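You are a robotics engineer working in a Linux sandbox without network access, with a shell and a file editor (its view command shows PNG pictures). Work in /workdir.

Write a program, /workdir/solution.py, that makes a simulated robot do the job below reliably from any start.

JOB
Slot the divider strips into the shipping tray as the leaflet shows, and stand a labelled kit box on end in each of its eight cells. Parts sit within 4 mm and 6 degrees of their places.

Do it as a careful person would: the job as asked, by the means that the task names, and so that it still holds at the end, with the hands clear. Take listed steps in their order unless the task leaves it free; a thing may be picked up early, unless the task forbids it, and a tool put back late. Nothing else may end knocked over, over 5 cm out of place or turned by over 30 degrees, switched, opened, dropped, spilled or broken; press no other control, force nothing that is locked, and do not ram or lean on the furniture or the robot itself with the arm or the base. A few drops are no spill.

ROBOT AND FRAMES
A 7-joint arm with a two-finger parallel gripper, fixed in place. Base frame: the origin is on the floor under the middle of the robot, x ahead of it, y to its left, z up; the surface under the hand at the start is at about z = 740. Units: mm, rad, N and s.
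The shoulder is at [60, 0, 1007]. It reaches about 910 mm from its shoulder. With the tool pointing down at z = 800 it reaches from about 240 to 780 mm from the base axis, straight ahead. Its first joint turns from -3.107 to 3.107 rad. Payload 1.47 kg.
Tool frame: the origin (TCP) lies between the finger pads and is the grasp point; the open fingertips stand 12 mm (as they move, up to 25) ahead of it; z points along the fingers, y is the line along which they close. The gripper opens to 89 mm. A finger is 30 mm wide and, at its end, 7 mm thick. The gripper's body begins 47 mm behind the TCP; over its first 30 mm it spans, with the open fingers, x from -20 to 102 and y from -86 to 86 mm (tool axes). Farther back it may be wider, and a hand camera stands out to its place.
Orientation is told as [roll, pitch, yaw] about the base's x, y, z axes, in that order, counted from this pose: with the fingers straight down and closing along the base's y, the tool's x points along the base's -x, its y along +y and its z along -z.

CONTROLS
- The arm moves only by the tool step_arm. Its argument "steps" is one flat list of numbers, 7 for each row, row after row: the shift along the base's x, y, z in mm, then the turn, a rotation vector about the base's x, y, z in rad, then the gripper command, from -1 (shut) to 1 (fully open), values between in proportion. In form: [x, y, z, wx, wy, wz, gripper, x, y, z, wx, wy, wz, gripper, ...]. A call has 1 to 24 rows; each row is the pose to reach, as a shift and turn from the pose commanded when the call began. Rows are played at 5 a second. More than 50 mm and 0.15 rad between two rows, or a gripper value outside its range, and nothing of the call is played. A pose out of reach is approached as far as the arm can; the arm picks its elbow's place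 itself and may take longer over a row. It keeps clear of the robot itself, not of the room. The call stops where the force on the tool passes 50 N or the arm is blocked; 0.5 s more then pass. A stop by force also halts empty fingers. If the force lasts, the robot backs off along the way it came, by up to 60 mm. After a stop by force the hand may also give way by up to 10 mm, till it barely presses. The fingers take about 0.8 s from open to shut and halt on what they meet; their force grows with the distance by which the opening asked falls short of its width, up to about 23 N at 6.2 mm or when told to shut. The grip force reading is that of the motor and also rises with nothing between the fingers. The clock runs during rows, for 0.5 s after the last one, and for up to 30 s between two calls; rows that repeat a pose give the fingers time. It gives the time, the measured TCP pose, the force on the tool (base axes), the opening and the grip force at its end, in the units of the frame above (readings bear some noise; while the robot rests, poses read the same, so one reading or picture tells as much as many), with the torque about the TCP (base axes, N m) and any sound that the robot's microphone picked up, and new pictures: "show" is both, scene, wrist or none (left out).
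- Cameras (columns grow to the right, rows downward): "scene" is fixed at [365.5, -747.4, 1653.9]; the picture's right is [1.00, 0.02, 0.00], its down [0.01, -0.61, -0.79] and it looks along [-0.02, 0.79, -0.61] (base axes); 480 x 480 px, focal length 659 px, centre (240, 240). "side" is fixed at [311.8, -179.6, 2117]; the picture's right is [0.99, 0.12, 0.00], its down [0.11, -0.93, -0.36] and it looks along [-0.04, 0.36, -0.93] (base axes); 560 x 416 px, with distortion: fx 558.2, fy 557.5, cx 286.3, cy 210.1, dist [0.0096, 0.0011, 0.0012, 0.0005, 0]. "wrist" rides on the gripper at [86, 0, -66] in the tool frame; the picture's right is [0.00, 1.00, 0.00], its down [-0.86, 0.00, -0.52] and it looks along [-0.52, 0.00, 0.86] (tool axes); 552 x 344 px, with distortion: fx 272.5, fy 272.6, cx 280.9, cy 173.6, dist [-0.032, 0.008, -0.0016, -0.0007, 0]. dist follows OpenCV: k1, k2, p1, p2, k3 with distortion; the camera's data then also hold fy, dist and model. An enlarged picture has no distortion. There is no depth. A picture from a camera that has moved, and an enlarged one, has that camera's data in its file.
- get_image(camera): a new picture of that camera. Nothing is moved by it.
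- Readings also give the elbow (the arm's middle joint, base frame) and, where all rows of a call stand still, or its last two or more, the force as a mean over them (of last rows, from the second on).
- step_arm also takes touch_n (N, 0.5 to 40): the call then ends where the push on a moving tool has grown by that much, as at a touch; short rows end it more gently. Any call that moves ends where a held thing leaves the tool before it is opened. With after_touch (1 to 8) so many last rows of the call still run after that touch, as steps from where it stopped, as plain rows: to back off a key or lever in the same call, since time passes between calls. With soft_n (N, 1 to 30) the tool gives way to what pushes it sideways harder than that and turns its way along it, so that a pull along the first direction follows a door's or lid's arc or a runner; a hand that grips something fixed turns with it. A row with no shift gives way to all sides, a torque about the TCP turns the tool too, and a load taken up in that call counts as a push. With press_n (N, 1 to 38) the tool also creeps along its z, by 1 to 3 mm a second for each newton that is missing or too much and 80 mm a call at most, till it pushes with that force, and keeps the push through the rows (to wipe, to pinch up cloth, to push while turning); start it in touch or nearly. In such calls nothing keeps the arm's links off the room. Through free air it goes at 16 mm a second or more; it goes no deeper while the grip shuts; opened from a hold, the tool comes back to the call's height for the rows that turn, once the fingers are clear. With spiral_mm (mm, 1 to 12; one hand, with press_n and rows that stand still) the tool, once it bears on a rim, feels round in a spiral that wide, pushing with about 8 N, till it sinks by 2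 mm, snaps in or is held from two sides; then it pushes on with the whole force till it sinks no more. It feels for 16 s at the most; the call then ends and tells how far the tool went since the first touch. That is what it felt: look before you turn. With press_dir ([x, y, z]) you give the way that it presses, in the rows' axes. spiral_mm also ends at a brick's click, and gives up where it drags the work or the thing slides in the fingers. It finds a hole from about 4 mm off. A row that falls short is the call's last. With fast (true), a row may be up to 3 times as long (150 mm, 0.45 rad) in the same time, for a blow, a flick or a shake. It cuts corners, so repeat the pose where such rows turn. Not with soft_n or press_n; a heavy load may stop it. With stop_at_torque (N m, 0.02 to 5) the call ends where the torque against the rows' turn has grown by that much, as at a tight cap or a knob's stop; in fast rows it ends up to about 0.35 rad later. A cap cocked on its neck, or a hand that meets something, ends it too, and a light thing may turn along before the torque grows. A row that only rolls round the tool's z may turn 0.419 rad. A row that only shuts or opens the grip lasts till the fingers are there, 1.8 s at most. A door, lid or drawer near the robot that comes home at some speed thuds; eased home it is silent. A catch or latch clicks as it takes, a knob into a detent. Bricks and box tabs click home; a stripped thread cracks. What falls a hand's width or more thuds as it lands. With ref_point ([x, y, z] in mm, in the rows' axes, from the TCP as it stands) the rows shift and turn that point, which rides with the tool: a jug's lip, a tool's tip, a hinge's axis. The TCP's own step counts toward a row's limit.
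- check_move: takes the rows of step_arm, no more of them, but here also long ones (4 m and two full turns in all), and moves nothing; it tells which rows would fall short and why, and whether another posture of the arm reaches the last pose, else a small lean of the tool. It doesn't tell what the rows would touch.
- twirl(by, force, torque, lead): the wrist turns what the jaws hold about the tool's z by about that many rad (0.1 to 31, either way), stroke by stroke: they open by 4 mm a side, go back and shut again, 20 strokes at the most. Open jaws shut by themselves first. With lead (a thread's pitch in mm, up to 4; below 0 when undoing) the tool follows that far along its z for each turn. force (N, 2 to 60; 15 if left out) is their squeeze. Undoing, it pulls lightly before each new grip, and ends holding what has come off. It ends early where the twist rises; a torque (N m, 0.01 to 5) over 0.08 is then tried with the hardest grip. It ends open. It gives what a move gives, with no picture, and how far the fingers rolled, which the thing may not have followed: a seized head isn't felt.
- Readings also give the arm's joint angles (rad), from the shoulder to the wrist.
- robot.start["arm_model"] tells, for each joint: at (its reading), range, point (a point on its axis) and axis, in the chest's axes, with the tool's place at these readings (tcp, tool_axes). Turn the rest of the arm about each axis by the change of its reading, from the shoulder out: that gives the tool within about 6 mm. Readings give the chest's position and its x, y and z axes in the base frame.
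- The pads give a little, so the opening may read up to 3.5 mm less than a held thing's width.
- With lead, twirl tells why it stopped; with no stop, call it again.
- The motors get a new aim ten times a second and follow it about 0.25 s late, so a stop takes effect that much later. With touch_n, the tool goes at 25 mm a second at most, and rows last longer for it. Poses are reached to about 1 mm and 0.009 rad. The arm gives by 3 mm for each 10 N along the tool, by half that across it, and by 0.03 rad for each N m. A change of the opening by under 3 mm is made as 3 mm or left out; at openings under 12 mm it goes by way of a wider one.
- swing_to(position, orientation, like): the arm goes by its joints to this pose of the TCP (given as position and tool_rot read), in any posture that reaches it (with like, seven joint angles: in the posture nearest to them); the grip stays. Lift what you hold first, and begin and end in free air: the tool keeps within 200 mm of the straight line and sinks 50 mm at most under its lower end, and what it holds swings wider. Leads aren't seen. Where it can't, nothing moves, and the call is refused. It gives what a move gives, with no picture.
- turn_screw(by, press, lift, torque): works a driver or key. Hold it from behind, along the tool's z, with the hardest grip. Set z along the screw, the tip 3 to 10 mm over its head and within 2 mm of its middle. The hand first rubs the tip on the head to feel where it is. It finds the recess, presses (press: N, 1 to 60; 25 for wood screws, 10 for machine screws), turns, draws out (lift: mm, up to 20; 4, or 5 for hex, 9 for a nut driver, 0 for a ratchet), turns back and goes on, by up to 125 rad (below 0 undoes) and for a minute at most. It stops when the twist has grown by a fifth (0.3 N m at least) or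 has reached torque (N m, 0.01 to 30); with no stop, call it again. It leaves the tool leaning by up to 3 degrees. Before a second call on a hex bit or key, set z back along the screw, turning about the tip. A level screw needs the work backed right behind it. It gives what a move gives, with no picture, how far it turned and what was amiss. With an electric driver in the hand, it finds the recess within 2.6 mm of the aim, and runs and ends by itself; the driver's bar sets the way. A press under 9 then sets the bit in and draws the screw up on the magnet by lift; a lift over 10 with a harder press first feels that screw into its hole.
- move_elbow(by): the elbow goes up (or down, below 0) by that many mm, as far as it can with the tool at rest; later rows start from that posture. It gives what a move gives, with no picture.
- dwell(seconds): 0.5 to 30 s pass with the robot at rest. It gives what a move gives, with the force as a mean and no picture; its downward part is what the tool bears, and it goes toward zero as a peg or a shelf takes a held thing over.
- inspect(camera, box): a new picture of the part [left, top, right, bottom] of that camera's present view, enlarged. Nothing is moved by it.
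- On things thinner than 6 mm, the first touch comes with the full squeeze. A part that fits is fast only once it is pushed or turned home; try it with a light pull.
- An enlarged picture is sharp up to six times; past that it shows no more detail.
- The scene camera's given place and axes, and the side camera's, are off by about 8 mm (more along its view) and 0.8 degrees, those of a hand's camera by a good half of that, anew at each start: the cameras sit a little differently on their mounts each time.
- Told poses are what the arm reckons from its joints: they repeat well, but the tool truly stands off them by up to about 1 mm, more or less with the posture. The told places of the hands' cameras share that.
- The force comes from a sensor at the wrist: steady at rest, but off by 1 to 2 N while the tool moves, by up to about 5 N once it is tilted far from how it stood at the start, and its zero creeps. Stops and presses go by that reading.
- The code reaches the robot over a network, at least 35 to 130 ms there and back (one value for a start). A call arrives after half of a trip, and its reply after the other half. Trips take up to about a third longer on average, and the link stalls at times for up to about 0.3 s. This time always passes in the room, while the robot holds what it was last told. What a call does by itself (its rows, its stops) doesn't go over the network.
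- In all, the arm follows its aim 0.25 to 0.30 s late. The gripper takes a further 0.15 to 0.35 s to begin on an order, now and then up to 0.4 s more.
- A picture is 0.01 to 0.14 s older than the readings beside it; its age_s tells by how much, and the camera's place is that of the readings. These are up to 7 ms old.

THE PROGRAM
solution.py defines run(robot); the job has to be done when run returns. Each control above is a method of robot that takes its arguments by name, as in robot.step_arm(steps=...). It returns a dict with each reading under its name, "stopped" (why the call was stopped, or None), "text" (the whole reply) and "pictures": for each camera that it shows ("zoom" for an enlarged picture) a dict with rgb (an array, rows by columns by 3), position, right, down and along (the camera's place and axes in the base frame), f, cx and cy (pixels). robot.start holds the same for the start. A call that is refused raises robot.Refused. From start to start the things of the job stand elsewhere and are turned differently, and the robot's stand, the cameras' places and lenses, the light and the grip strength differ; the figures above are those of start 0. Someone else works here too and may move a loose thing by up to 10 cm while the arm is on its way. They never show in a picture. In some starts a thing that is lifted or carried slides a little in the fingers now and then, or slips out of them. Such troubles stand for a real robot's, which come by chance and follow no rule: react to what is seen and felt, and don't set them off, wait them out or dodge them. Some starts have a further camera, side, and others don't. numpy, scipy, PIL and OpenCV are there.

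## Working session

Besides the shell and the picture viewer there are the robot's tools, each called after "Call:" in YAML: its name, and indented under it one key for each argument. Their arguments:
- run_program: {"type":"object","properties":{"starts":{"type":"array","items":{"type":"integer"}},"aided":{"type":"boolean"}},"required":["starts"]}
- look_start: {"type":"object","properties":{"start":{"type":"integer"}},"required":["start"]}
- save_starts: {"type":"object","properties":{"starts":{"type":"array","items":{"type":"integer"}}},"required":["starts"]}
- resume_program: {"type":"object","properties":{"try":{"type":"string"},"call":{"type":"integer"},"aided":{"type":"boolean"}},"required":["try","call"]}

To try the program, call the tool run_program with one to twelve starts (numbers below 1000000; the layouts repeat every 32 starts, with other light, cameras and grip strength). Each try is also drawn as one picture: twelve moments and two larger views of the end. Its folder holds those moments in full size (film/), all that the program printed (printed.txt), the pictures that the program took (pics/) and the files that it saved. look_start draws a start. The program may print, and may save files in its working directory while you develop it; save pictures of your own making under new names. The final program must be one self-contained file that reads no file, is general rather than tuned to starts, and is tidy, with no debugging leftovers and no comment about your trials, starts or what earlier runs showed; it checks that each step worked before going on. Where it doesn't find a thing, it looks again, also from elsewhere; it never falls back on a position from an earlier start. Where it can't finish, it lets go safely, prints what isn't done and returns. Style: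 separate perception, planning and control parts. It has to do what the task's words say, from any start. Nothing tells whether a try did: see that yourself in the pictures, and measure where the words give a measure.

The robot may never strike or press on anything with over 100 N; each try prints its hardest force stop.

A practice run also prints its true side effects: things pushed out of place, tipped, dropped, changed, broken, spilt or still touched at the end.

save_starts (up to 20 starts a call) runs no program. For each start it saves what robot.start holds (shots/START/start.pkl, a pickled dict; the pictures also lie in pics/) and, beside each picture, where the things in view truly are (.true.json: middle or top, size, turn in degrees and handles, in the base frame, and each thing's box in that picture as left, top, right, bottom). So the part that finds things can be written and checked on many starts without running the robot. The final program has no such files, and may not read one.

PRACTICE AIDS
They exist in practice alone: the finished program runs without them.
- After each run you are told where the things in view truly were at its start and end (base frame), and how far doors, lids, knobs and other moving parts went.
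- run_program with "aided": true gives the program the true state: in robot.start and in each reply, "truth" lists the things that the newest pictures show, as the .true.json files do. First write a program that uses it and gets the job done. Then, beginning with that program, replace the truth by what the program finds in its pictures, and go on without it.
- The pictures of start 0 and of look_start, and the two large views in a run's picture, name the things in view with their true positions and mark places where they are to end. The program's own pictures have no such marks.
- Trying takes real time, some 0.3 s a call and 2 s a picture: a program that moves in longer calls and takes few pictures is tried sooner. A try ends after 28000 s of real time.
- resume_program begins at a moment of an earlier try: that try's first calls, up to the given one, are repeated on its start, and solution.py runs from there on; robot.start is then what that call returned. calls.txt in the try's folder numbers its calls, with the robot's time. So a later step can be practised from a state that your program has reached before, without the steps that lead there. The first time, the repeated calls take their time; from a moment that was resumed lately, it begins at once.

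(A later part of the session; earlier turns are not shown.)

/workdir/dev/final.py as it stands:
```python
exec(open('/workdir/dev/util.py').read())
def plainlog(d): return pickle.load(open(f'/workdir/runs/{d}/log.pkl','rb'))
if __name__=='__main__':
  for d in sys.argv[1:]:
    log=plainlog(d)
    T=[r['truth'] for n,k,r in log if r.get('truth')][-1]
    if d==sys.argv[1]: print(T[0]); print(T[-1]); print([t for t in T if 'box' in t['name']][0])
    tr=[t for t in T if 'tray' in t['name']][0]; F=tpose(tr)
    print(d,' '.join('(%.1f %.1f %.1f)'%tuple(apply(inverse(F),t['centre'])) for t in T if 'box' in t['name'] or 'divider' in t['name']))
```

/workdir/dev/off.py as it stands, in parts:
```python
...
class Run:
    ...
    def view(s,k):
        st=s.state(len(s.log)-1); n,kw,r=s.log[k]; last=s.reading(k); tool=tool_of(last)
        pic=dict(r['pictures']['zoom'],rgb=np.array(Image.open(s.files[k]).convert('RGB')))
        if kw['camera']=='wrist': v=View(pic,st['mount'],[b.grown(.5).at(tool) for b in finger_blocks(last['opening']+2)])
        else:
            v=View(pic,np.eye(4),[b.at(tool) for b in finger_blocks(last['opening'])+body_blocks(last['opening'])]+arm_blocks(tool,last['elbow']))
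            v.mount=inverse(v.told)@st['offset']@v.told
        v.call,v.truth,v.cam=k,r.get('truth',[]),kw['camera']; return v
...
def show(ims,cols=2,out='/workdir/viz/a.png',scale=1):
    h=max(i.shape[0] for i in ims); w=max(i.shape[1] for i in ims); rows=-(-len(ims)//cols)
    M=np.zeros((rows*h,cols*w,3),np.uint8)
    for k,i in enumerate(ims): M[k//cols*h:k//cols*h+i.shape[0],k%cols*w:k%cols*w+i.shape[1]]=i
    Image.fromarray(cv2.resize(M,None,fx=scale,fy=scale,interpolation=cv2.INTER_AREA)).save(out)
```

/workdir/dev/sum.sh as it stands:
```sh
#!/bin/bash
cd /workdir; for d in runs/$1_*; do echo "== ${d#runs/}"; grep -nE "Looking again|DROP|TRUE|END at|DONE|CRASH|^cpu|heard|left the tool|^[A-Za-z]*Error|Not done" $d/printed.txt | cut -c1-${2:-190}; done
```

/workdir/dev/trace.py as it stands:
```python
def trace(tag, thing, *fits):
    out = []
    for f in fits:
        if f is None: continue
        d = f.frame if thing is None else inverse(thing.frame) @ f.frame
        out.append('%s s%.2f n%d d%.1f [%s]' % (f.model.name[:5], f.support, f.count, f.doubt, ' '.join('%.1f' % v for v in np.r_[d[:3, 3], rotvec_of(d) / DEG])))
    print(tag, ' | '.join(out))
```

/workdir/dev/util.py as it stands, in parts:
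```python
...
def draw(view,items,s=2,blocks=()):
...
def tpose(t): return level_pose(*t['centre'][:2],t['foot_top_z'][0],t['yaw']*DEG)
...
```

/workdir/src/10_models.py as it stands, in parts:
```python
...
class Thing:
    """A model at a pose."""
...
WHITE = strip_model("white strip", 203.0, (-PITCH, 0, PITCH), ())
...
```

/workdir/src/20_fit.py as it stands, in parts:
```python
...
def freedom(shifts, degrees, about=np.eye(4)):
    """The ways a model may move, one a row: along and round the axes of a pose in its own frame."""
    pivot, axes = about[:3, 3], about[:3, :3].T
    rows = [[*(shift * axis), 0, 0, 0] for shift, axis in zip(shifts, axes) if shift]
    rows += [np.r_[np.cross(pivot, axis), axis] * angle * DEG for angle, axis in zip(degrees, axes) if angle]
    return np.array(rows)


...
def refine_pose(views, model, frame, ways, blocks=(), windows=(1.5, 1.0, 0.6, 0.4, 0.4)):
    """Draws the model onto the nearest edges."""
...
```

Call:
run_program:
  starts: [68,69,70,71,72,73,74,76,77,78]
  aided: true

```text
start 68: the program ran to its end; ended at 614 s after 343 calls; force stops 0; side effects: sh kit6 on the floor; picture: runs/029_start68/film.png
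truly, at the start (base frame, mm): shipping tray middle [470.0, 316.0, 775.0], turned -42.0 degrees; white divider strip middle [591.0, 72.0, 789.0], turned -56.0 degrees; beige divider strip middle [640.0, 106.0, 789.0], turned -56.0 degrees; beige divider strip middle [690.0, 139.0, 789.0], turned -56.0 degrees; beige divider strip middle [739.0, 173.0, 789.0], turned -56.0 degrees; labelled kit box middle [267.0, 412.0, 815.0], turned -43.0 degrees; labelled kit box middle [330.0, 449.0, 815.0], turned -32.0 degrees; labelled kit box middle [378.0, 503.0, 815.0], turned -42.0 degrees; labelled kit box middle [460.0, 586.0, 815.0], turned -55.0 degrees; labelled kit box middle [144.0, 526.0, 815.0], turned -27.0 degrees; labelled kit box middle [204.0, 575.0, 815.0], turned -51.0 degrees; labelled kit box middle [280.0, 644.0, 815.0], turned -46.0 degrees; labelled kit box middle [354.0, 683.0, 815.0], turned 141.0 degrees; strip holder middle [665.0, 123.0, 751.0], turned -56.0 degrees
truly, at the end (base frame, mm): shipping tray middle [470.0, 316.0, 775.0], turned -42.0 degrees; white divider strip middle [471.0, 316.0, 791.0], turned 48.0 degrees; beige divider strip middle [471.0, 316.0, 791.0], turned -42.0 degrees; beige divider strip middle [504.0, 354.0, 791.0], turned -42.0 degrees; beige divider strip middle [438.0, 278.0, 791.0], turned 138.0 degrees; labelled kit box middle [415.0, 335.0, 820.0], turned -41.0 degrees; labelled kit box middle [481.0, 408.0, 820.0], turned -42.0 degrees; labelled kit box middle [448.0, 372.0, 820.0], turned -41.0 degrees; labelled kit box middle [460.0, 586.0, 815.0], turned -55.0 degrees; labelled kit box middle [144.0, 526.0, 815.0], turned -27.0 degrees; labelled kit box middle [379.0, 295.0, 820.0], turned -42.0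 degrees; labelled kit box middle [174.0, 444.0, 21.0], turned -69.0 degrees; labelled kit box middle [354.0, 683.0, 815.0], turned 141.0 degrees

start 69: the program ran to its end; ended at 426 s after 261 calls; force stops 0; side effects: none; picture: runs/029_start69/film.png
truly, at the start (base frame, mm): shipping tray middle [475.0, 311.0, 775.0], turned -52.0 degrees; white divider strip middle [647.0, 4.0, 789.0], turned -23.0 degrees; beige divider strip middle [671.0, 59.0, 789.0], turned -23.0 degrees; beige divider strip middle [695.0, 114.0, 789.0], turned -23.0 degrees; beige divider strip middle [718.0, 169.0, 789.0], turned -23.0 degrees; labelled kit box middle [225.0, 351.0, 815.0], turned -33.0 degrees; labelled kit box middle [293.0, 419.0, 815.0], turned -32.0 degrees; labelled kit box middle [344.0, 481.0, 815.0], turned -50.0 degrees; labelled kit box middle [398.0, 530.0, 815.0], turned -30.0 degrees; labelled kit box middle [144.0, 455.0, 815.0], turned -54.0 degrees; labelled kit box middle [207.0, 502.0, 815.0], turned -38.0 degrees; labelled kit box middle [217.0, 622.0, 815.0], turned -44.0 degrees; labelled kit box middle [395.0, 669.0, 815.0], turned -67.0 degrees
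truly, at the end (base frame, mm): shipping tray middle [475.0, 311.0, 775.0], turned -52.0 degrees; white divider strip middle [475.0, 311.0, 791.0], turned 38.0 degrees; beige divider strip middle [435.0, 281.0, 791.0], turned -52.0 degrees; beige divider strip middle [515.0, 342.0, 791.0], turned -52.0 degrees; beige divider strip middle [475.0, 311.0, 791.0], turned -52.0 degrees; labelled kit box middle [225.0, 351.0, 815.0], turned -33.0 degrees; labelled kit box middle [377.0, 471.0, 815.0], turned -41.0 degrees; labelled kit box middle [501.0, 400.0, 820.0], turned -52.0 degrees; labelled kit box middle [462.0, 368.0, 820.0], turned -54.0 degrees; labelled kit box middle [144.0, 455.0, 815.0], turned -54.0 degrees; labelled kit box middle [207.0, 502.0, 815.0], turned -38.0 degrees; labelled kit box middle [217.0, 622.0, 815.0], turned -44.0 degrees; labelled kit box middle [395.0, 669.0, 815.0], turned -67.0 degrees

start 70: the program ran to its end; ended at 429 s after 261 calls; force stops 0; side effects: none; picture: runs/029_start70/film.png
truly, at the start (base frame, mm): shipping tray middle [536.0, 257.0, 775.0], turned -47.0 degrees; white divider strip middle [607.0, -2.0, 789.0], turned -67.0 degrees; beige divider strip middle [662.0, 22.0, 789.0], turned -67.0 degrees; beige divider strip middle [717.0, 45.0, 789.0], turned -67.0 degrees; beige divider strip middle [772.0, 69.0, 789.0], turned -67.0 degrees; labelled kit box middle [299.0, 322.0, 815.0], turned -40.0 degrees; labelled kit box middle [362.0, 365.0, 815.0], turned -41.0 degrees; labelled kit box middle [409.0, 429.0, 815.0], turned -43.0 degrees; labelled kit box middle [558.0, 485.0, 815.0], turned -59.0 degrees; labelled kit box middle [167.0, 399.0, 815.0], turned -51.0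 degrees; labelled kit box middle [232.0, 457.0, 815.0], turned -32.0 degrees; labelled kit box middle [292.0, 531.0, 815.0], turned -60.0 degrees; labelled kit box middle [394.0, 620.0, 815.0], turned 18.0 degrees; strip holder middle [689.0, 34.0, 751.0], turned -67.0 degrees
truly, at the end (base frame, mm): shipping tray middle [537.0, 257.0, 775.0], turned -47.0 degrees; white divider strip middle [537.0, 257.0, 791.0], turned 43.0 degrees; beige divider strip middle [537.0, 257.0, 791.0], turned -47.0 degrees; beige divider strip middle [574.0, 291.0, 791.0], turned -47.0 degrees; beige divider strip middle [501.0, 223.0, 791.0], turned 133.0 degrees; labelled kit box middle [419.0, 407.0, 815.0], turned -39.0 degrees; labelled kit box middle [519.0, 314.0, 820.0], turned -48.0 degrees; labelled kit box middle [556.0, 348.0, 820.0], turned -48.0 degrees; labelled kit box middle [558.0, 485.0, 815.0], turned -59.0 degrees; labelled kit box middle [167.0, 399.0, 815.0], turned -51.0 degrees; labelled kit box middle [232.0, 457.0, 815.0], turned -32.0 degrees; labelled kit box middle [292.0, 531.0, 815.0], turned -60.0 degrees; labelled kit box middle [394.0, 620.0, 815.0], turned 18.0 degrees

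start 71: the program ran to its end; ended at 369 s after 221 calls; force stops 0; side effects: none; picture: runs/029_start71/film.png
truly, at the start (base frame, mm): shipping tray middle [450.0, 303.0, 775.0], turned -46.0 degrees; white divider strip middle [593.0, 3.0, 789.0], turned -51.0 degrees; beige divider strip middle [640.0, 41.0, 789.0], turned -51.0 degrees; beige divider strip middle [686.0, 79.0, 789.0], turned -51.0 degrees; beige divider strip middle [733.0, 116.0, 789.0], turned -51.0 degrees; labelled kit box middle [211.0, 355.0, 815.0], turned -45.0 degrees; labelled kit box middle [264.0, 432.0, 815.0], turned -44.0 degrees; labelled kit box middle [337.0, 460.0, 815.0], turned -36.0 degrees; labelled kit box middle [423.0, 574.0, 815.0], turned -31.0 degrees; labelled kit box middle [115.0, 465.0, 815.0], turned -26.0 degrees; labelled kit box middle [188.0, 527.0, 815.0], turned -45.0 degrees; labelled kit box middle [253.0, 596.0, 815.0], turned -52.0 degrees; labelled kit box middle [346.0, 683.0, 815.0], turned 45.0 degrees
truly, at the end (base frame, mm): shipping tray middle [449.0, 303.0, 775.0], turned -46.0 degrees; white divider strip middle [448.0, 302.0, 791.0], turned 44.0 degrees; beige divider strip middle [449.0, 303.0, 791.0], turned -46.0 degrees; beige divider strip middle [485.0, 337.0, 791.0], turned -46.0 degrees; beige divider strip middle [413.0, 268.0, 791.0], turned -46.0 degrees; labelled kit box middle [211.0, 355.0, 815.0], turned -45.0 degrees; labelled kit box middle [259.0, 443.0, 789.0], turned 156.0 degrees; labelled kit box middle [466.0, 393.0, 820.0], turned -46.0 degrees; labelled kit box middle [423.0, 574.0, 815.0], turned -31.0 degrees; labelled kit box middle [115.0, 465.0, 815.0], turned -26.0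 degrees; labelled kit box middle [114.0, 582.0, 815.0], turned -57.0 degrees; labelled kit box middle [253.0, 596.0, 815.0], turned -52.0 degrees; labelled kit box middle [346.0, 683.0, 815.0], turned 45.0 degrees

start 72: the program ran to its end; ended at 307 s after 191 calls; force stops 0; side effects: none; picture: runs/029_start72/film.png
truly, at the start (base frame, mm): shipping tray middle [537.0, 337.0, 775.0], turned -44.0 degrees; white divider strip middle [597.0, 57.0, 789.0], turned -55.0 degrees; beige divider strip middle [646.0, 91.0, 789.0], turned -55.0 degrees; beige divider strip middle [695.0, 125.0, 789.0], turned -55.0 degrees; beige divider strip middle [745.0, 159.0, 789.0], turned -55.0 degrees; labelled kit box middle [279.0, 360.0, 815.0], turned -49.0 degrees; labelled kit box middle [346.0, 411.0, 815.0], turned -32.0 degrees; labelled kit box middle [406.0, 478.0, 815.0], turned -34.0 degrees; labelled kit box middle [475.0, 563.0, 815.0], turned -19.0 degrees; labelled kit box middle [192.0, 487.0, 815.0], turned -58.0 degrees; labelled kit box middle [234.0, 558.0, 815.0], turned -47.0 degrees; labelled kit box middle [297.0, 594.0, 815.0], turned -51.0 degrees; labelled kit box middle [442.0, 708.0, 815.0], turned -76.0 degrees
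truly, at the end (base frame, mm): shipping tray middle [537.0, 336.0, 775.0], turned -44.0 degrees; white divider strip middle [537.0, 337.0, 791.0], turned 46.0 degrees; beige divider strip middle [503.0, 301.0, 791.0], turned -44.0 degrees; beige divider strip middle [537.0, 336.0, 791.0], turned -44.0 degrees; beige divider strip middle [572.0, 373.0, 791.0], turned 136.0 degrees; labelled kit box middle [279.0, 360.0, 815.0], turned -49.0 degrees; labelled kit box middle [346.0, 411.0, 815.0], turned -32.0 degrees; labelled kit box middle [552.0, 429.0, 820.0], turned -44.0 degrees; labelled kit box middle [475.0, 563.0, 815.0], turned -19.0 degrees; labelled kit box middle [192.0, 487.0, 815.0], turned -58.0 degrees; labelled kit box middle [234.0, 558.0, 815.0], turned -47.0 degrees; labelled kit box middle [297.0, 594.0, 815.0], turned -51.0 degrees; labelled kit box middle [442.0, 708.0, 815.0], turned -76.0 degrees

start 73: the program ran to its end; ended at 460 s after 285 calls; force stops 0; side effects: none; picture: runs/029_start73/film.png
truly, at the start (base frame, mm): shipping tray middle [495.0, 270.0, 775.0], turned -47.0 degrees; white divider strip middle [647.0, -30.0, 789.0], turned -15.0 degrees; beige divider strip middle [663.0, 28.0, 789.0], turned -15.0 degrees; beige divider strip middle [678.0, 85.0, 789.0], turned -15.0 degrees; beige divider strip middle [694.0, 143.0, 789.0], turned -15.0 degrees; labelled kit box middle [233.0, 321.0, 815.0], turned -38.0 degrees; labelled kit box middle [333.0, 390.0, 815.0], turned -42.0 degrees; labelled kit box middle [378.0, 457.0, 815.0], turned -49.0 degrees; labelled kit box middle [476.0, 538.0, 815.0], turned -55.0 degrees; labelled kit box middle [153.0, 443.0, 815.0], turned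 -20.0 degrees; labelled kit box middle [213.0, 502.0, 815.0], turned -51.0 degrees; labelled kit box middle [322.0, 569.0, 815.0], turned -28.0 degrees; labelled kit box middle [378.0, 677.0, 815.0], turned 160.0 degrees
truly, at the end (base frame, mm): shipping tray middle [495.0, 271.0, 775.0], turned -48.0 degrees; white divider strip middle [496.0, 272.0, 791.0], turned 42.0 degrees; beige divider strip middle [459.0, 238.0, 791.0], turned -48.0 degrees; beige divider strip middle [496.0, 272.0, 791.0], turned -48.0 degrees; beige divider strip middle [532.0, 306.0, 791.0], turned -48.0 degrees; labelled kit box middle [233.0, 321.0, 815.0], turned -38.0 degrees; labelled kit box middle [478.0, 327.0, 820.0], turned -48.0 degrees; labelled kit box middle [516.0, 361.0, 820.0], turned -48.0 degrees; labelled kit box middle [406.0, 261.0, 820.0], turned -48.0 degrees; labelled kit box middle [153.0, 443.0, 815.0], turned -20.0 degrees; labelled kit box middle [213.0, 502.0, 815.0], turned -51.0 degrees; labelled kit box middle [442.0, 294.0, 820.0], turned -47.0 degrees; labelled kit box middle [378.0, 677.0, 815.0], turned 160.0 degrees

start 74: the program ran to its end; ended at 372 s after 221 calls; force stops 0; side effects: none; picture: runs/029_start74/film.png
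truly, at the start (base frame, mm): shipping tray middle [518.0, 324.0, 775.0], turned -51.0 degrees; white divider strip middle [602.0, 75.0, 789.0], turned -73.0 degrees; beige divider strip middle [660.0, 92.0, 789.0], turned -73.0 degrees; beige divider strip middle [717.0, 110.0, 789.0], turned -73.0 degrees; beige divider strip middle [775.0, 127.0, 789.0], turned -73.0 degrees; labelled kit box middle [260.0, 376.0, 815.0], turned -41.0 degrees; labelled kit box middle [312.0, 455.0, 815.0], turned -56.0 degrees; labelled kit box middle [365.0, 537.0, 815.0], turned -37.0 degrees; labelled kit box middle [477.0, 627.0, 815.0], turned -42.0 degrees; labelled kit box middle [167.0, 480.0, 815.0], turned -28.0 degrees; labelled kit box middle [239.0, 553.0, 815.0], turned -35.0 degrees; labelled kit box middle [271.0, 621.0, 815.0], turned -45.0 degrees; labelled kit box middle [305.0, 678.0, 815.0], turned -45.0 degrees; strip holder middle [689.0, 101.0, 751.0], turned -73.0 degrees
truly, at the end (base frame, mm): shipping tray middle [520.0, 322.0, 775.0], turned -51.0 degrees; white divider strip middle [521.0, 321.0, 791.0], turned 39.0 degrees; beige divider strip middle [560.0, 353.0, 791.0], turned -51.0 degrees; beige divider strip middle [521.0, 321.0, 791.0], turned -51.0 degrees; beige divider strip middle [482.0, 290.0, 791.0], turned -51.0 degrees; labelled kit box middle [260.0, 376.0, 815.0], turned -41.0 degrees; labelled kit box middle [416.0, 457.0, 826.0], turned -54.0 degrees; labelled kit box middle [545.0, 411.0, 820.0], turned -51.0 degrees; labelled kit box middle [477.0, 627.0, 815.0], turned -42.0 degrees; labelled kit box middle [167.0, 480.0, 815.0], turned -28.0 degrees; labelled kit box middle [239.0, 553.0, 815.0], turned -35.0 degrees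; labelled kit box middle [271.0, 621.0, 815.0], turned -45.0 degrees; labelled kit box middle [305.0, 678.0, 815.0], turned -45.0 degrees

start 76: the program ran to its end; ended at 411 s after 187 calls; force stops 0; side effects: none; picture: runs/029_start76/film.png
truly, at the start (base frame, mm): shipping tray middle [463.0, 283.0, 775.0], turned -49.0 degrees; white divider strip middle [568.0, 46.0, 789.0], turned -52.0 degrees; beige divider strip middle [615.0, 83.0, 789.0], turned -52.0 degrees; beige divider strip middle [662.0, 120.0, 789.0], turned -52.0 degrees; beige divider strip middle [709.0, 158.0, 789.0], turned -52.0 degrees; labelled kit box middle [219.0, 384.0, 815.0], turned -63.0 degrees; labelled kit box middle [297.0, 423.0, 815.0], turned -34.0 degrees; labelled kit box middle [351.0, 478.0, 815.0], turned -47.0 degrees; labelled kit box middle [406.0, 550.0, 815.0], turned -63.0 degrees; labelled kit box middle [115.0, 484.0, 815.0], turned -38.0 degrees; labelled kit box middle [152.0, 559.0, 815.0], turned -36.0 degrees; labelled kit box middle [224.0, 601.0, 815.0], turned -51.0 degrees; labelled kit box middle [294.0, 629.0, 815.0], turned -38.0 degrees; strip holder middle [639.0, 102.0, 751.0], turned -52.0 degrees
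truly, at the end (base frame, mm): shipping tray middle [461.0, 281.0, 775.0], turned -50.0 degrees; white divider strip middle [455.0, 308.0, 783.0], turned 53.0 degrees; beige divider strip middle [615.0, 83.0, 789.0], turned -52.0 degrees; beige divider strip middle [662.0, 120.0, 789.0], turned -52.0 degrees; beige divider strip middle [709.0, 158.0, 789.0], turned -52.0 degrees; labelled kit box middle [219.0, 384.0, 815.0], turned -63.0 degrees; labelled kit box middle [297.0, 423.0, 815.0], turned -34.0 degrees; labelled kit box middle [351.0, 478.0, 815.0], turned -47.0 degrees; labelled kit box middle [406.0, 550.0, 815.0], turned -63.0 degrees; labelled kit box middle [115.0, 484.0, 815.0], turned -38.0 degrees; labelled kit box middle [152.0, 559.0, 815.0], turned -36.0 degrees; labelled kit box middle [224.0, 601.0, 815.0], turned -51.0 degrees; labelled kit box middle [294.0, 629.0, 815.0], turned -38.0 degrees

start 77: the program ran to its end; ended at 344 s after 201 calls; force stops 0; side effects: none; picture: runs/029_start77/film.png
truly, at the start (base frame, mm): shipping tray middle [520.0, 214.0, 775.0], turned -42.0 degrees; white divider strip middle [653.0, -35.0, 789.0], turned -50.0 degrees; beige divider strip middle [699.0, 4.0, 789.0], turned -50.0 degrees; beige divider strip middle [745.0, 42.0, 789.0], turned -50.0 degrees; beige divider strip middle [791.0, 81.0, 789.0], turned -50.0 degrees; labelled kit box middle [294.0, 290.0, 815.0], turned -49.0 degrees; labelled kit box middle [345.0, 375.0, 815.0], turned -45.0 degrees; labelled kit box middle [407.0, 420.0, 815.0], turned -35.0 degrees; labelled kit box middle [518.0, 472.0, 815.0], turned -46.0 degrees; labelled kit box middle [207.0, 394.0, 815.0], turned -25.0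 degrees; labelled kit box middle [260.0, 454.0, 815.0], turned -46.0 degrees; labelled kit box middle [276.0, 531.0, 815.0], turned -38.0 degrees; labelled kit box middle [491.0, 610.0, 815.0], turned 79.0 degrees; strip holder middle [722.0, 23.0, 751.0], turned -50.0 degrees
truly, at the end (base frame, mm): shipping tray middle [520.0, 214.0, 775.0], turned -42.0 degrees; white divider strip middle [520.0, 214.0, 791.0], turned 48.0 degrees; beige divider strip middle [520.0, 214.0, 791.0], turned -42.0 degrees; beige divider strip middle [554.0, 252.0, 791.0], turned -42.0 degrees; beige divider strip middle [487.0, 176.0, 791.0], turned 139.0 degrees; labelled kit box middle [294.0, 290.0, 815.0], turned -49.0 degrees; labelled kit box middle [381.0, 386.0, 815.0], turned -33.0 degrees; labelled kit box middle [450.0, 466.0, 761.0], turned -50.0 degrees; labelled kit box middle [599.0, 539.0, 761.0], turned -51.0 degrees; labelled kit box middle [207.0, 394.0, 815.0], turned -25.0 degrees; labelled kit box middle [260.0, 454.0, 815.0], turned -46.0 degrees; labelled kit box middle [276.0, 531.0, 815.0], turned -38.0 degrees; labelled kit box middle [491.0, 610.0, 815.0], turned 79.0 degrees

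start 78: the program ran to its end; ended at 335 s after 211 calls; force stops 0; side effects: none; picture: runs/029_start78/film.png
truly, at the start (base frame, mm): shipping tray middle [367.0, 314.0, 775.0], turned -44.0 degrees; white divider strip middle [486.0, 49.0, 789.0], turned -40.0 degrees; beige divider strip middle [525.0, 95.0, 789.0], turned -40.0 degrees; beige divider strip middle [564.0, 141.0, 789.0], turned -40.0 degrees; beige divider strip middle [602.0, 187.0, 789.0], turned -40.0 degrees; labelled kit box middle [141.0, 349.0, 815.0], turned -41.0 degrees; labelled kit box middle [183.0, 462.0, 815.0], turned -51.0 degrees; labelled kit box middle [232.0, 520.0, 815.0], turned -44.0 degrees; labelled kit box middle [274.0, 585.0, 815.0], turned -66.0 degrees; labelled kit box middle [47.0, 463.0, 815.0], turned -49.0 degrees; labelled kit box middle [79.0, 562.0, 815.0], turned -65.0 degrees; labelled kit box middle [124.0, 638.0, 815.0], turned -52.0 degrees; labelled kit box middle [329.0, 662.0, 815.0], turned -71.0 degrees
truly, at the end (base frame, mm): shipping tray middle [367.0, 313.0, 775.0], turned -43.0 degrees; white divider strip middle [366.0, 313.0, 791.0], turned 48.0 degrees; beige divider strip middle [332.0, 277.0, 791.0], turned -42.0 degrees; beige divider strip middle [400.0, 350.0, 791.0], turned -42.0 degrees; beige divider strip middle [366.0, 314.0, 791.0], turned -42.0 degrees; labelled kit box middle [141.0, 349.0, 815.0], turned -41.0 degrees; labelled kit box middle [377.0, 405.0, 820.0], turned -42.0 degrees; labelled kit box middle [232.0, 520.0, 815.0], turned -44.0 degrees; labelled kit box middle [274.0, 585.0, 815.0], turned -66.0 degrees; labelled kit box middle [47.0, 463.0, 815.0], turned -49.0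 degrees; labelled kit box middle [79.0, 562.0, 815.0], turned -65.0 degrees; labelled kit box middle [124.0, 638.0, 815.0], turned -52.0 degrees; labelled kit box middle [329.0, 662.0, 815.0], turned -71.0 degrees
```

```bash
cd /workdir && dev/sum.sh 029 220 | grep -vE "plan|cpu|emulated"; grep -nE "^(stock|add|lying|find tray)|left the tool" runs/029_start76/printed.txt | cut -c1-200 | head -20; grep -n -B8 "left the tool" runs/029_start76/printed.txt | head -12 | cut -c1-150
```

```text
== 029_start68
307:  #282 t467 [325.6, 469.9, 1053.2] [0.002, -0.004, 2.333] [0.0, -0.8, -1.0] 51.2  heard: thud
308:  #283 t468 [325.5, 470.1, 1053.3] [0.0, -0.004, 2.333] [0.0, -1.0, -1.0] 0.0  heard: thud, thud
309:DROP at call 283 [-211.08   18.04  172.36]
376:TRUE labelled kit tray frame [-307. -101. -719.] r 458 tilt 90 [0.0, 42.0] found ('kit b', array([-30.8,  81.4, 794. ]), 0, 0)
377:END at call 343
== 029_start69
254:  #230 t376 [392.3, 419.2, 1057.8] [0.0, 0.002, -0.712] [-1.0, 0.5, 0.0] 51.2  heard: thud
256:DROP at call 231 [-135.91    1.74  176.6 ]
288:END at call 261
== 029_start70
256:DROP at call 231 [-205.09    8.54   85.21]
288:END at call 261
== 029_start71
215:  #191 t323 [419.0, 371.8, 1057.1] [0.003, -0.004, -0.794] [-0.2, -0.4, -0.2] 51.5  heard: thud
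217:DROP at call 192 [-71.1   26.17 176.31]
252:TRUE labelled kit tray frame [-233.  -39.   49.] r 486 tilt 90 [740.0, 838.0] found ('kit b', array([-0.3, -0.7,  0. ]), 90, 0)
253:END at call 221
== 029_start72
184:  #161 t262 [552.1, 426.6, 1000.3] [0.005, -0.002, -0.768] [-0.1, -0.1, 0.1] 51.3  heard: thud
186:DROP at call 162 [-52.37  75.25 117.24]
217:END at call 191
== 029_start73
282:  #255 t415 [404.7, 260.3, 1063.6] [0.005, 0.004, -0.84] [0.6, -0.2, -0.2] 51.3  heard: thud
284:DROP at call 256 [-53.57 -75.07 177.51]
312:END at call 285
== 029_start74
215:DROP at call 191 [-207.2     7.77  158.01]
249:TRUE labelled kit tray frame [-171.    5.   86.] r 579 tilt 32 [736.0, 915.0] found ('kit b', array([ 0.4, -0.2,  0.3]), 32, 0)
250:END at call 221
== 029_start76
106:Looking again: the arm fell short of its goal.
201:Looking again: no white strip is there to be taken.
292:Looking again: no white strip is there to be taken.
293:NOT DONE from place 0
== 029_start77
193:  #171 t295 [363.4, 366.1, 995.8] [0.004, -0.002, -0.792] [0.1, -0.1, -0.2] 11.2 row 6: the held thing left the tool; the commande
194:Looking again: the arm stopped in row 6: the held thing left the tool; the commanded pose is now the measured one.
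233:TRUE labelled kit tray frame [-219.  142.   21.] r 608 tilt 90 [740.0, 782.0] found ('kit b', array([0.2, 0.3, 0.1]), 90, 90)
234:TRUE labelled kit tray frame [-156.  296.   21.] r 762 tilt 90 [740.0, 782.0] found ('kit b', array([ 0.4,  0.6, -0.4]), 90, 90)
235:END at call 201
== 029_start78
204:  #181 t290 [377.7, 404.6, 997.5] [0.002, 0.003, -0.744] [0.1, 0.3, 0.2] 51.2  heard: thud
206:DROP at call 182 [-53.79  75.31 117.42]
237:END at call 211
42:stock [('kit b', 351.0, 478.0, 0), ('kit b', 297.0, 423.0, 0), ('kit b', 407.0, 550.0, 0), ('kit b', 224.0, 601.0, 0), ('kit b', 219.0, 384.0, 0), ('kit b', 152.0, 559.0, 0), ('kit b', 294.0, 629.0
120:find tray tray s0.79 n836 d0.1 [0.5 -9.0 0.0 0.0 0.0 -0.3]
141:stock [('kit b', 407.0, 549.0, 0), ('kit b', 224.0, 601.0, 0), ('kit b', 297.0, 423.0, 0), ('kit b', 351.0, 477.0, 0), ('kit b', 152.0, 559.0, 0), ('kit b', 218.0, 384.0, 0), ('kit b', 115.0, 483.
149:find tray tray s0.88 n1629 d0.1 [-0.1 0.2 0.0 0.0 0.0 -0.0]
170:stock [('kit b', 407.0, 549.0, 0), ('kit b', 224.0, 601.0, 0), ('kit b', 351.0, 478.0, 0), ('kit b', 297.0, 423.0, 0), ('kit b', 152.0, 559.0, 0), ('kit b', 294.0, 629.0, 0), ('kit b', 115.0, 483.
179:find tray tray s0.83 n2644 d0.1 [0.1 0.0 0.0 0.0 0.0 -0.0]
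200:stock [('kit b', 407.0, 549.0, 0), ('kit b', 224.0, 601.0, 0), ('kit b', 351.0, 477.0, 0), ('kit b', 297.0, 423.0, 0), ('kit b', 152.0, 559.0, 0), ('kit b', 219.0, 384.0, 0), ('kit b', 115.0, 483.
211:find tray tray s0.75 n997 d0.1 [0.2 -0.2 0.1 0.0 0.0 -0.0]
232:stock [('kit b', 407.0, 549.0, 0), ('kit b', 224.0, 602.0, 0), ('kit b', 297.0, 423.0, 0), ('kit b', 352.0, 477.0, 0), ('kit b', 153.0, 559.0, 0), ('kit b', 115.0, 484.0, 0), ('kit b', 219.0, 384.
240:find tray tray s0.87 n1635 d0.1 [-0.2 0.1 0.0 0.0 0.0 0.0]
261:stock [('kit b', 407.0, 549.0, 0), ('kit b', 224.0, 601.0, 0), ('kit b', 351.0, 477.0, 0), ('kit b', 297.0, 423.0, 0), ('kit b', 152.0, 559.0, 0), ('kit b', 294.0, 629.0, 0), ('kit b', 115.0, 483.
270:find tray tray s0.83 n2661 d0.1 [0.0 0.0 0.0 0.0 0.0 -0.0]
291:stock [('kit b', 351.0, 478.0, 0), ('kit b', 224.0, 601.0, 0), ('kit b', 407.0, 549.0, 0), ('kit b', 297.0, 423.0, 0), ('kit b', 152.0, 559.0, 0), ('kit b', 219.0, 384.0, 0), ('kit b', 115.0, 484.
```

```bash
cd /workdir && sed -n 55,110p runs/029_start76/printed.txt | cut -c1-170; echo; sed -n 176,194p runs/029_start77/printed.txt | grep "#" | cut -c1-150; python3 dev/slides.py 029_start76
```

```text
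  #37 t88 [585.0, 23.8, 910.5] [0.002, 0.0, 2.245] [-0.1, 0.1, 0.1] 4.0 
  #38 t92 [481.0, 300.3, 909.6] [0.019, 0.035, -2.429] [0.2, 0.2, 0.0] 4.0 
hold white s0.32 n117 d0.2 [0.0 -0.5 -1.5 -0.2 0.2 -0.0] | white s0.46 n140 d0.3 [-3.2 -0.3 16.4 -0.2 -2.6 -0.1]
confirm tray s0.79 n454 d0.1 [0.1 -0.0 0.0 0.0 0.0 -0.0]
  #41 t94 [485.5, 303.6, 893.1] [0.021, -0.011, -2.428] [0.1, 0.1, 0.1] 4.0 
  #42 t96 [485.4, 303.5, 893.1] [0.023, -0.011, -2.428] [0.3, 0.1, 0.1] 4.0 
  #43 t97 [485.4, 303.7, 891.7] [0.023, -0.011, -2.421] [0.2, -0.1, 0.0] 4.0 
hold white s0.37 n112 d0.4 [-5.1 0.2 3.7 0.1 2.5 0.1] | white s0.62 n174 d0.3 [-1.0 0.6 12.1 0.1 -0.2 -0.1]
confirm tray s0.76 n412 d0.1 [-0.1 0.1 0.0 0.0 0.0 0.0]
  #46 t99 [487.4, 305.6, 883.4] [0.019, -0.002, -2.426] [-2.1, -1.3, 5.2] 4.0 
  #47 t101 [487.2, 305.5, 883.0] [0.023, -0.002, -2.426] [-1.6, -1.3, 6.5] 4.0 
  #48 t103 [486.9, 305.1, 882.0] [0.021, 0.002, -2.424] [-1.3, -0.5, 6.6] 4.0 
hold white s0.59 n163 d0.4 [2.3 -0.7 0.2 0.2 -2.7 0.3] | white s0.57 n148 d0.5 [3.0 0.4 -1.0 0.6 -3.1 -0.1]
confirm tray s0.76 n406 d0.1 [0.1 0.1 0.0 0.0 0.0 -0.0]
  #51 t105 [486.5, 305.1, 878.0] [0.024, -0.066, -2.429] [-1.3, -0.9, 6.4] 4.0 
  #52 t106 [486.4, 304.6, 877.7] [0.024, -0.065, -2.428] [0.7, 0.9, 4.2] 4.0 
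  #53 t108 [486.1, 304.3, 877.4] [0.021, -0.065, -2.428] [-0.3, -0.5, 3.6] 4.0 
  #54 t109 [486.1, 304.6, 874.9] [0.026, -0.068, -2.431] [0.2, 0.0, 0.2] 4.0 row 1: the force on the tool changed by as much a
  #55 t111 [484.6, 303.6, 879.0] [0.026, -0.068, -2.431] [0.2, 0.1, 0.1] 4.0 
  #56 t112 [486.2, 305.5, 879.7] [0.026, -0.068, -2.431] [0.1, 0.2, 0.0] 4.0 
hold white s0.35 n99 d0.4 [-2.7 -0.1 -3.7 0.1 -1.1 0.3] | white s0.65 n160 d0.5 [2.8 0.7 -4.1 1.4 -9.5 0.2]
confirm tray s0.72 n399 d0.1 [0.0 0.9 0.0 0.0 0.0 -0.0]
  #59 t114 [491.2, 311.1, 881.7] [0.05, -0.203, -2.435] [-1.1, -0.5, 5.8] 4.0 
  #60 t116 [490.8, 310.3, 878.9] [0.047, -0.22, -2.437] [-2.3, -0.9, 7.4] 4.0 
  #61 t118 [491.0, 309.9, 877.4] [0.047, -0.218, -2.437] [-2.3, -0.5, 7.9] 4.0 
hold white s0.48 n122 d0.6 [1.6 -2.2 -0.1 0.6 -3.2 1.6] | white s0.62 n153 d0.5 [4.9 0.5 -2.4 0.6 -5.0 -0.0]
confirm tray s0.73 n392 d0.1 [0.1 0.5 0.0 0.0 0.0 0.0]
  #64 t120 [491.0, 309.3, 876.4] [0.054, -0.274, -2.435] [0.3, 1.5, 4.5] 4.0 
  #65 t121 [490.6, 309.1, 876.5] [0.063, -0.3, -2.442] [0.9, 1.9, 4.0] 4.0 
  #66 t123 [490.4, 308.6, 876.8] [0.063, -0.305, -2.439] [0.1, 1.4, 4.2] 4.0 
hold white s0.60 n150 d0.5 [0.7 -2.1 -1.2 -0.1 -3.9 1.5] | white s0.58 n143 d0.5 [0.7 -2.1 -1.2 -0.1 -3.9 1.4]
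confirm tray s0.76 n411 d0.1 [-0.0 -0.5 0.0 0.0 0.0 -0.1]
  #69 t125 [491.0, 310.4, 875.5] [0.061, -0.384, -2.466] [-1.6, 0.0, 6.3] 4.0 
  #70 t127 [491.1, 310.4, 875.3] [0.061, -0.384, -2.464] [-2.1, -0.4, 6.6] 4.0 
  #71 t128 [491.4, 310.8, 875.0] [0.061, -0.381, -2.466] [-1.7, -0.9, 7.0] 4.0 
  #72 t130 [490.5, 310.3, 864.4] [0.063, -0.384, -2.47] [0.4, 0.3, 0.2] 4.0 row 1: the force on the tool changed by as much a
  #73 t131 [490.3, 310.4, 875.0] [0.059, -0.392, -2.468] [0.3, 0.3, 0.0] 4.0 
  #74 t133 [491.5, 310.6, 875.9] [0.067, -0.375, -2.471] [0.4, 0.4, 0.2] 4.0 
hold white s0.24 n61 d0.6 [-1.0 -0.2 1.5 0.1 -0.5 0.2] | white s0.59 n141 d0.3 [7.0 -0.5 -6.0 -0.0 -15.3 0.5]
confirm tray s0.69 n377 d0.1 [-0.4 5.3 0.0 0.0 0.0 -0.2]
  #77 t135 [499.7, 319.6, 875.7] [0.068, -0.628, -2.48] [0.1, 0.1, 13.9] 4.0 
  #78 t137 [500.3, 320.0, 875.7] [0.067, -0.632, -2.479] [0.3, 1.2, 11.4] 4.0 
  #79 t138 [500.1, 320.2, 875.5] [0.072, -0.632, -2.482] [-0.7, 0.1, 16.5] 4.0 
hold white s0.68 n165 d0.4 [0.5 1.2 -3.1 -0.1 -2.3 -0.9] | white s0.69 n167 d0.4 [0.6 1.2 -3.2 -0.1 -2.3 -0.9]
confirm tray s0.65 n340 d0.2 [-0.6 -0.1 0.0 0.0 0.0 0.0]
  #82 t140 [501.0, 320.1, 876.2] [0.077, -0.646, -2.471] [0.8, 1.5, 21.2] 4.0 
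  #83 t142 [501.2, 320.2, 876.6] [0.071, -0.654, -2.472] [0.1, 1.3, 24.8] 4.0 
  #84 t144 [501.1, 320.0, 876.6] [0.077, -0.656, -2.469] [0.5, 2.9, 27.5] 4.0 
hold white s0.69 n170 d0.4 [-1.0 -0.5 0.3 0.1 0.1 0.2] | white s0.69 n170 d0.4 [-1.0 -0.5 0.3 0.1 0.1 0.2]
confirm tray s0.49 n263 d0.2 [-0.4 -0.1 0.0 0.0 0.0 -0.0]
  #87 t147 [480.4, 302.7, 1130.0] [0.103, -0.286, -2.487] [0.4, 0.4, -0.1] 4.0 
Looking again: the arm fell short of its goal.
  #88 t159 [480.3, 302.6, 870.2] [0.105, -0.279, -2.487] [0.3, 0.4, 0.2] 4.0 row 7: the force on the tool changed by as much a
  #89 t160 [480.3, 302.7, 870.3] [0.105, -0.279, -2.487] [0.5, 0.5, 0.3] 16.1 
  #90 t162 [479.7, 303.3, 906.2] [0.105, -0.279, -2.487] [0.3, 0.4, 0.2] 16.1 
  #91 t165 [480.5, 302.9, 1109.7] [0.103, -0.283, -2.485] [0.2, 0.4, 0.1] 88.9 

  #158 t269 [466.5, 101.2, 989.8] [0.0, -0.07, 2.421] [0.0, -0.1, -0.2] 88.8 
  #159 t277 [431.1, 244.7, 970.3] [-0.037, -0.005, -2.323] [0.0, 0.0, 0.1] 70.0 
  #160 t281 [344.8, 375.4, 951.7] [0.0, 0.011, -0.787] [0.2, 0.0, 0.1] 70.0 
  #161 t282 [344.8, 374.7, 952.1] [0.0, -0.001, -0.787] [0.0, 0.1, -0.1] 70.0 
  #163 t285 [344.3, 375.2, 921.2] [0.0, -0.001, -0.787] [0.0, 0.2, 0.0] 58.0 
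  #164 t287 [345.1, 374.4, 881.6] [-0.002, -0.001, -0.787] [0.1, 0.2, -0.3] 58.0 
  #166 t289 [344.8, 374.1, 882.3] [0.0, -0.002, -0.793] [0.2, 0.0, 0.3] 42.0 
  #167 t291 [344.8, 374.7, 894.0] [0.0, -0.002, -0.793] [0.2, 0.0, -1.9] 42.0 
  #170 t293 [363.5, 366.2, 894.3] [0.0, -0.002, -0.793] [-0.1, 0.2, -1.6] 42.0 
  #171 t295 [363.4, 366.1, 995.8] [0.004, -0.002, -0.792] [0.1, -0.1, -0.2] 11.2 row 6: the held thing left the tool; the commande
029_start76 picks 1 p1w #57 dt29 dz58 [3 1 4]; p1w #67 dt40 dz55 [3 1 3]; p1w #75 dt50 dz54 [5 0 6]
```

```bash
cd /workdir && sed -n 36,55p runs/029_start76/printed.txt | grep -v "^  #" | cut -c1-170; cat > dev/t9.py <<'EOF'
exec(open('/workdir/dev/off.py').read())
R=Run('029_start76'); ims=[]
for k in (35,36,39,40):
    v=R.view(k); t=[t for t in v.truth if 'white' in t['name']][0]; F=tpose(t)
    f=refine_pose([v],WHITE,F,freedom((1,1,1),(0,0,0))); trace(v.cam,Thing(WHITE,F),f)
    ims.append(draw(v,[(WHITE,f)],s=1))
show(ims,2,scale=1.3)
EOF
python3 dev/t9.py
```

```text
notch 0.97 
confirm beige s0.81 n981 d0.1 [0.0 0.0 0.0 0.0 0.0 0.0]
notch 0.97 
confirm beige s0.82 n904 d0.1 [0.0 -0.0 0.0 0.0 0.0 0.0]
fixture strip s0.94 n509 d0.2 [638.9 101.1 740.0 0.0 0.0 -51.6] | strip s0.94 n509 d0.2 [638.9 101.1 740.0 0.0 0.0 128.4]
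fixed camera tray s0.56 n174 d1.3 [15.1 -2.6 -16.7 -0.2 0.1 0.1]
stock [('kit b', 351.0, 478.0, 0), ('kit b', 297.0, 423.0, 0), ('kit b', 407.0, 550.0, 0), ('kit b', 224.0, 601.0, 0), ('kit b', 219.0, 384.0, 0), ('kit b', 152.0, 559.0,
--- place 0 from [568.41  45.2  789.  ] grip cost 1 open 20 
confirm white s0.99 n237 d0.2 [0.2 -0.3 0.0 0.0 0.0 -0.1]
gone? beige s0.97 n212 d0.1 [0.1 0.1 0.0 0.0 0.0 0.0]
gone? beige s0.99 n164 d0.2 [0.1 0.2 0.0 0.0 0.0 0.1]
gone? beige s0.89 n126 d0.2 [0.2 0.0 0.0 0.0 0.0 0.1]
confirm white s0.78 n123 d0.2 [0.1 0.6 0.2 0.9 0.9 0.2]
hold white s0.69 n105 d0.3 [-0.7 -0.6 -1.2 0.4 1.2 -0.0] | white s0.62 n90 d0.3 [0.1 -0.2 9.4 -0.2 0.3 -0.5]
wrist white s0.82 n102 d0.2 [-0.4 -0.8 0.4 0.0 0.0 0.0]
scene white s0.00 n0 d1.3 [-0.0 -0.1 0.0 0.0 0.0 0.0]
wrist white s0.59 n74 d0.2 [-0.1 -1.1 -0.3 0.0 0.0 0.0]
scene white s0.07 n17 d0.9 [-0.3 0.1 -0.1 0.0 0.0 0.0]
```

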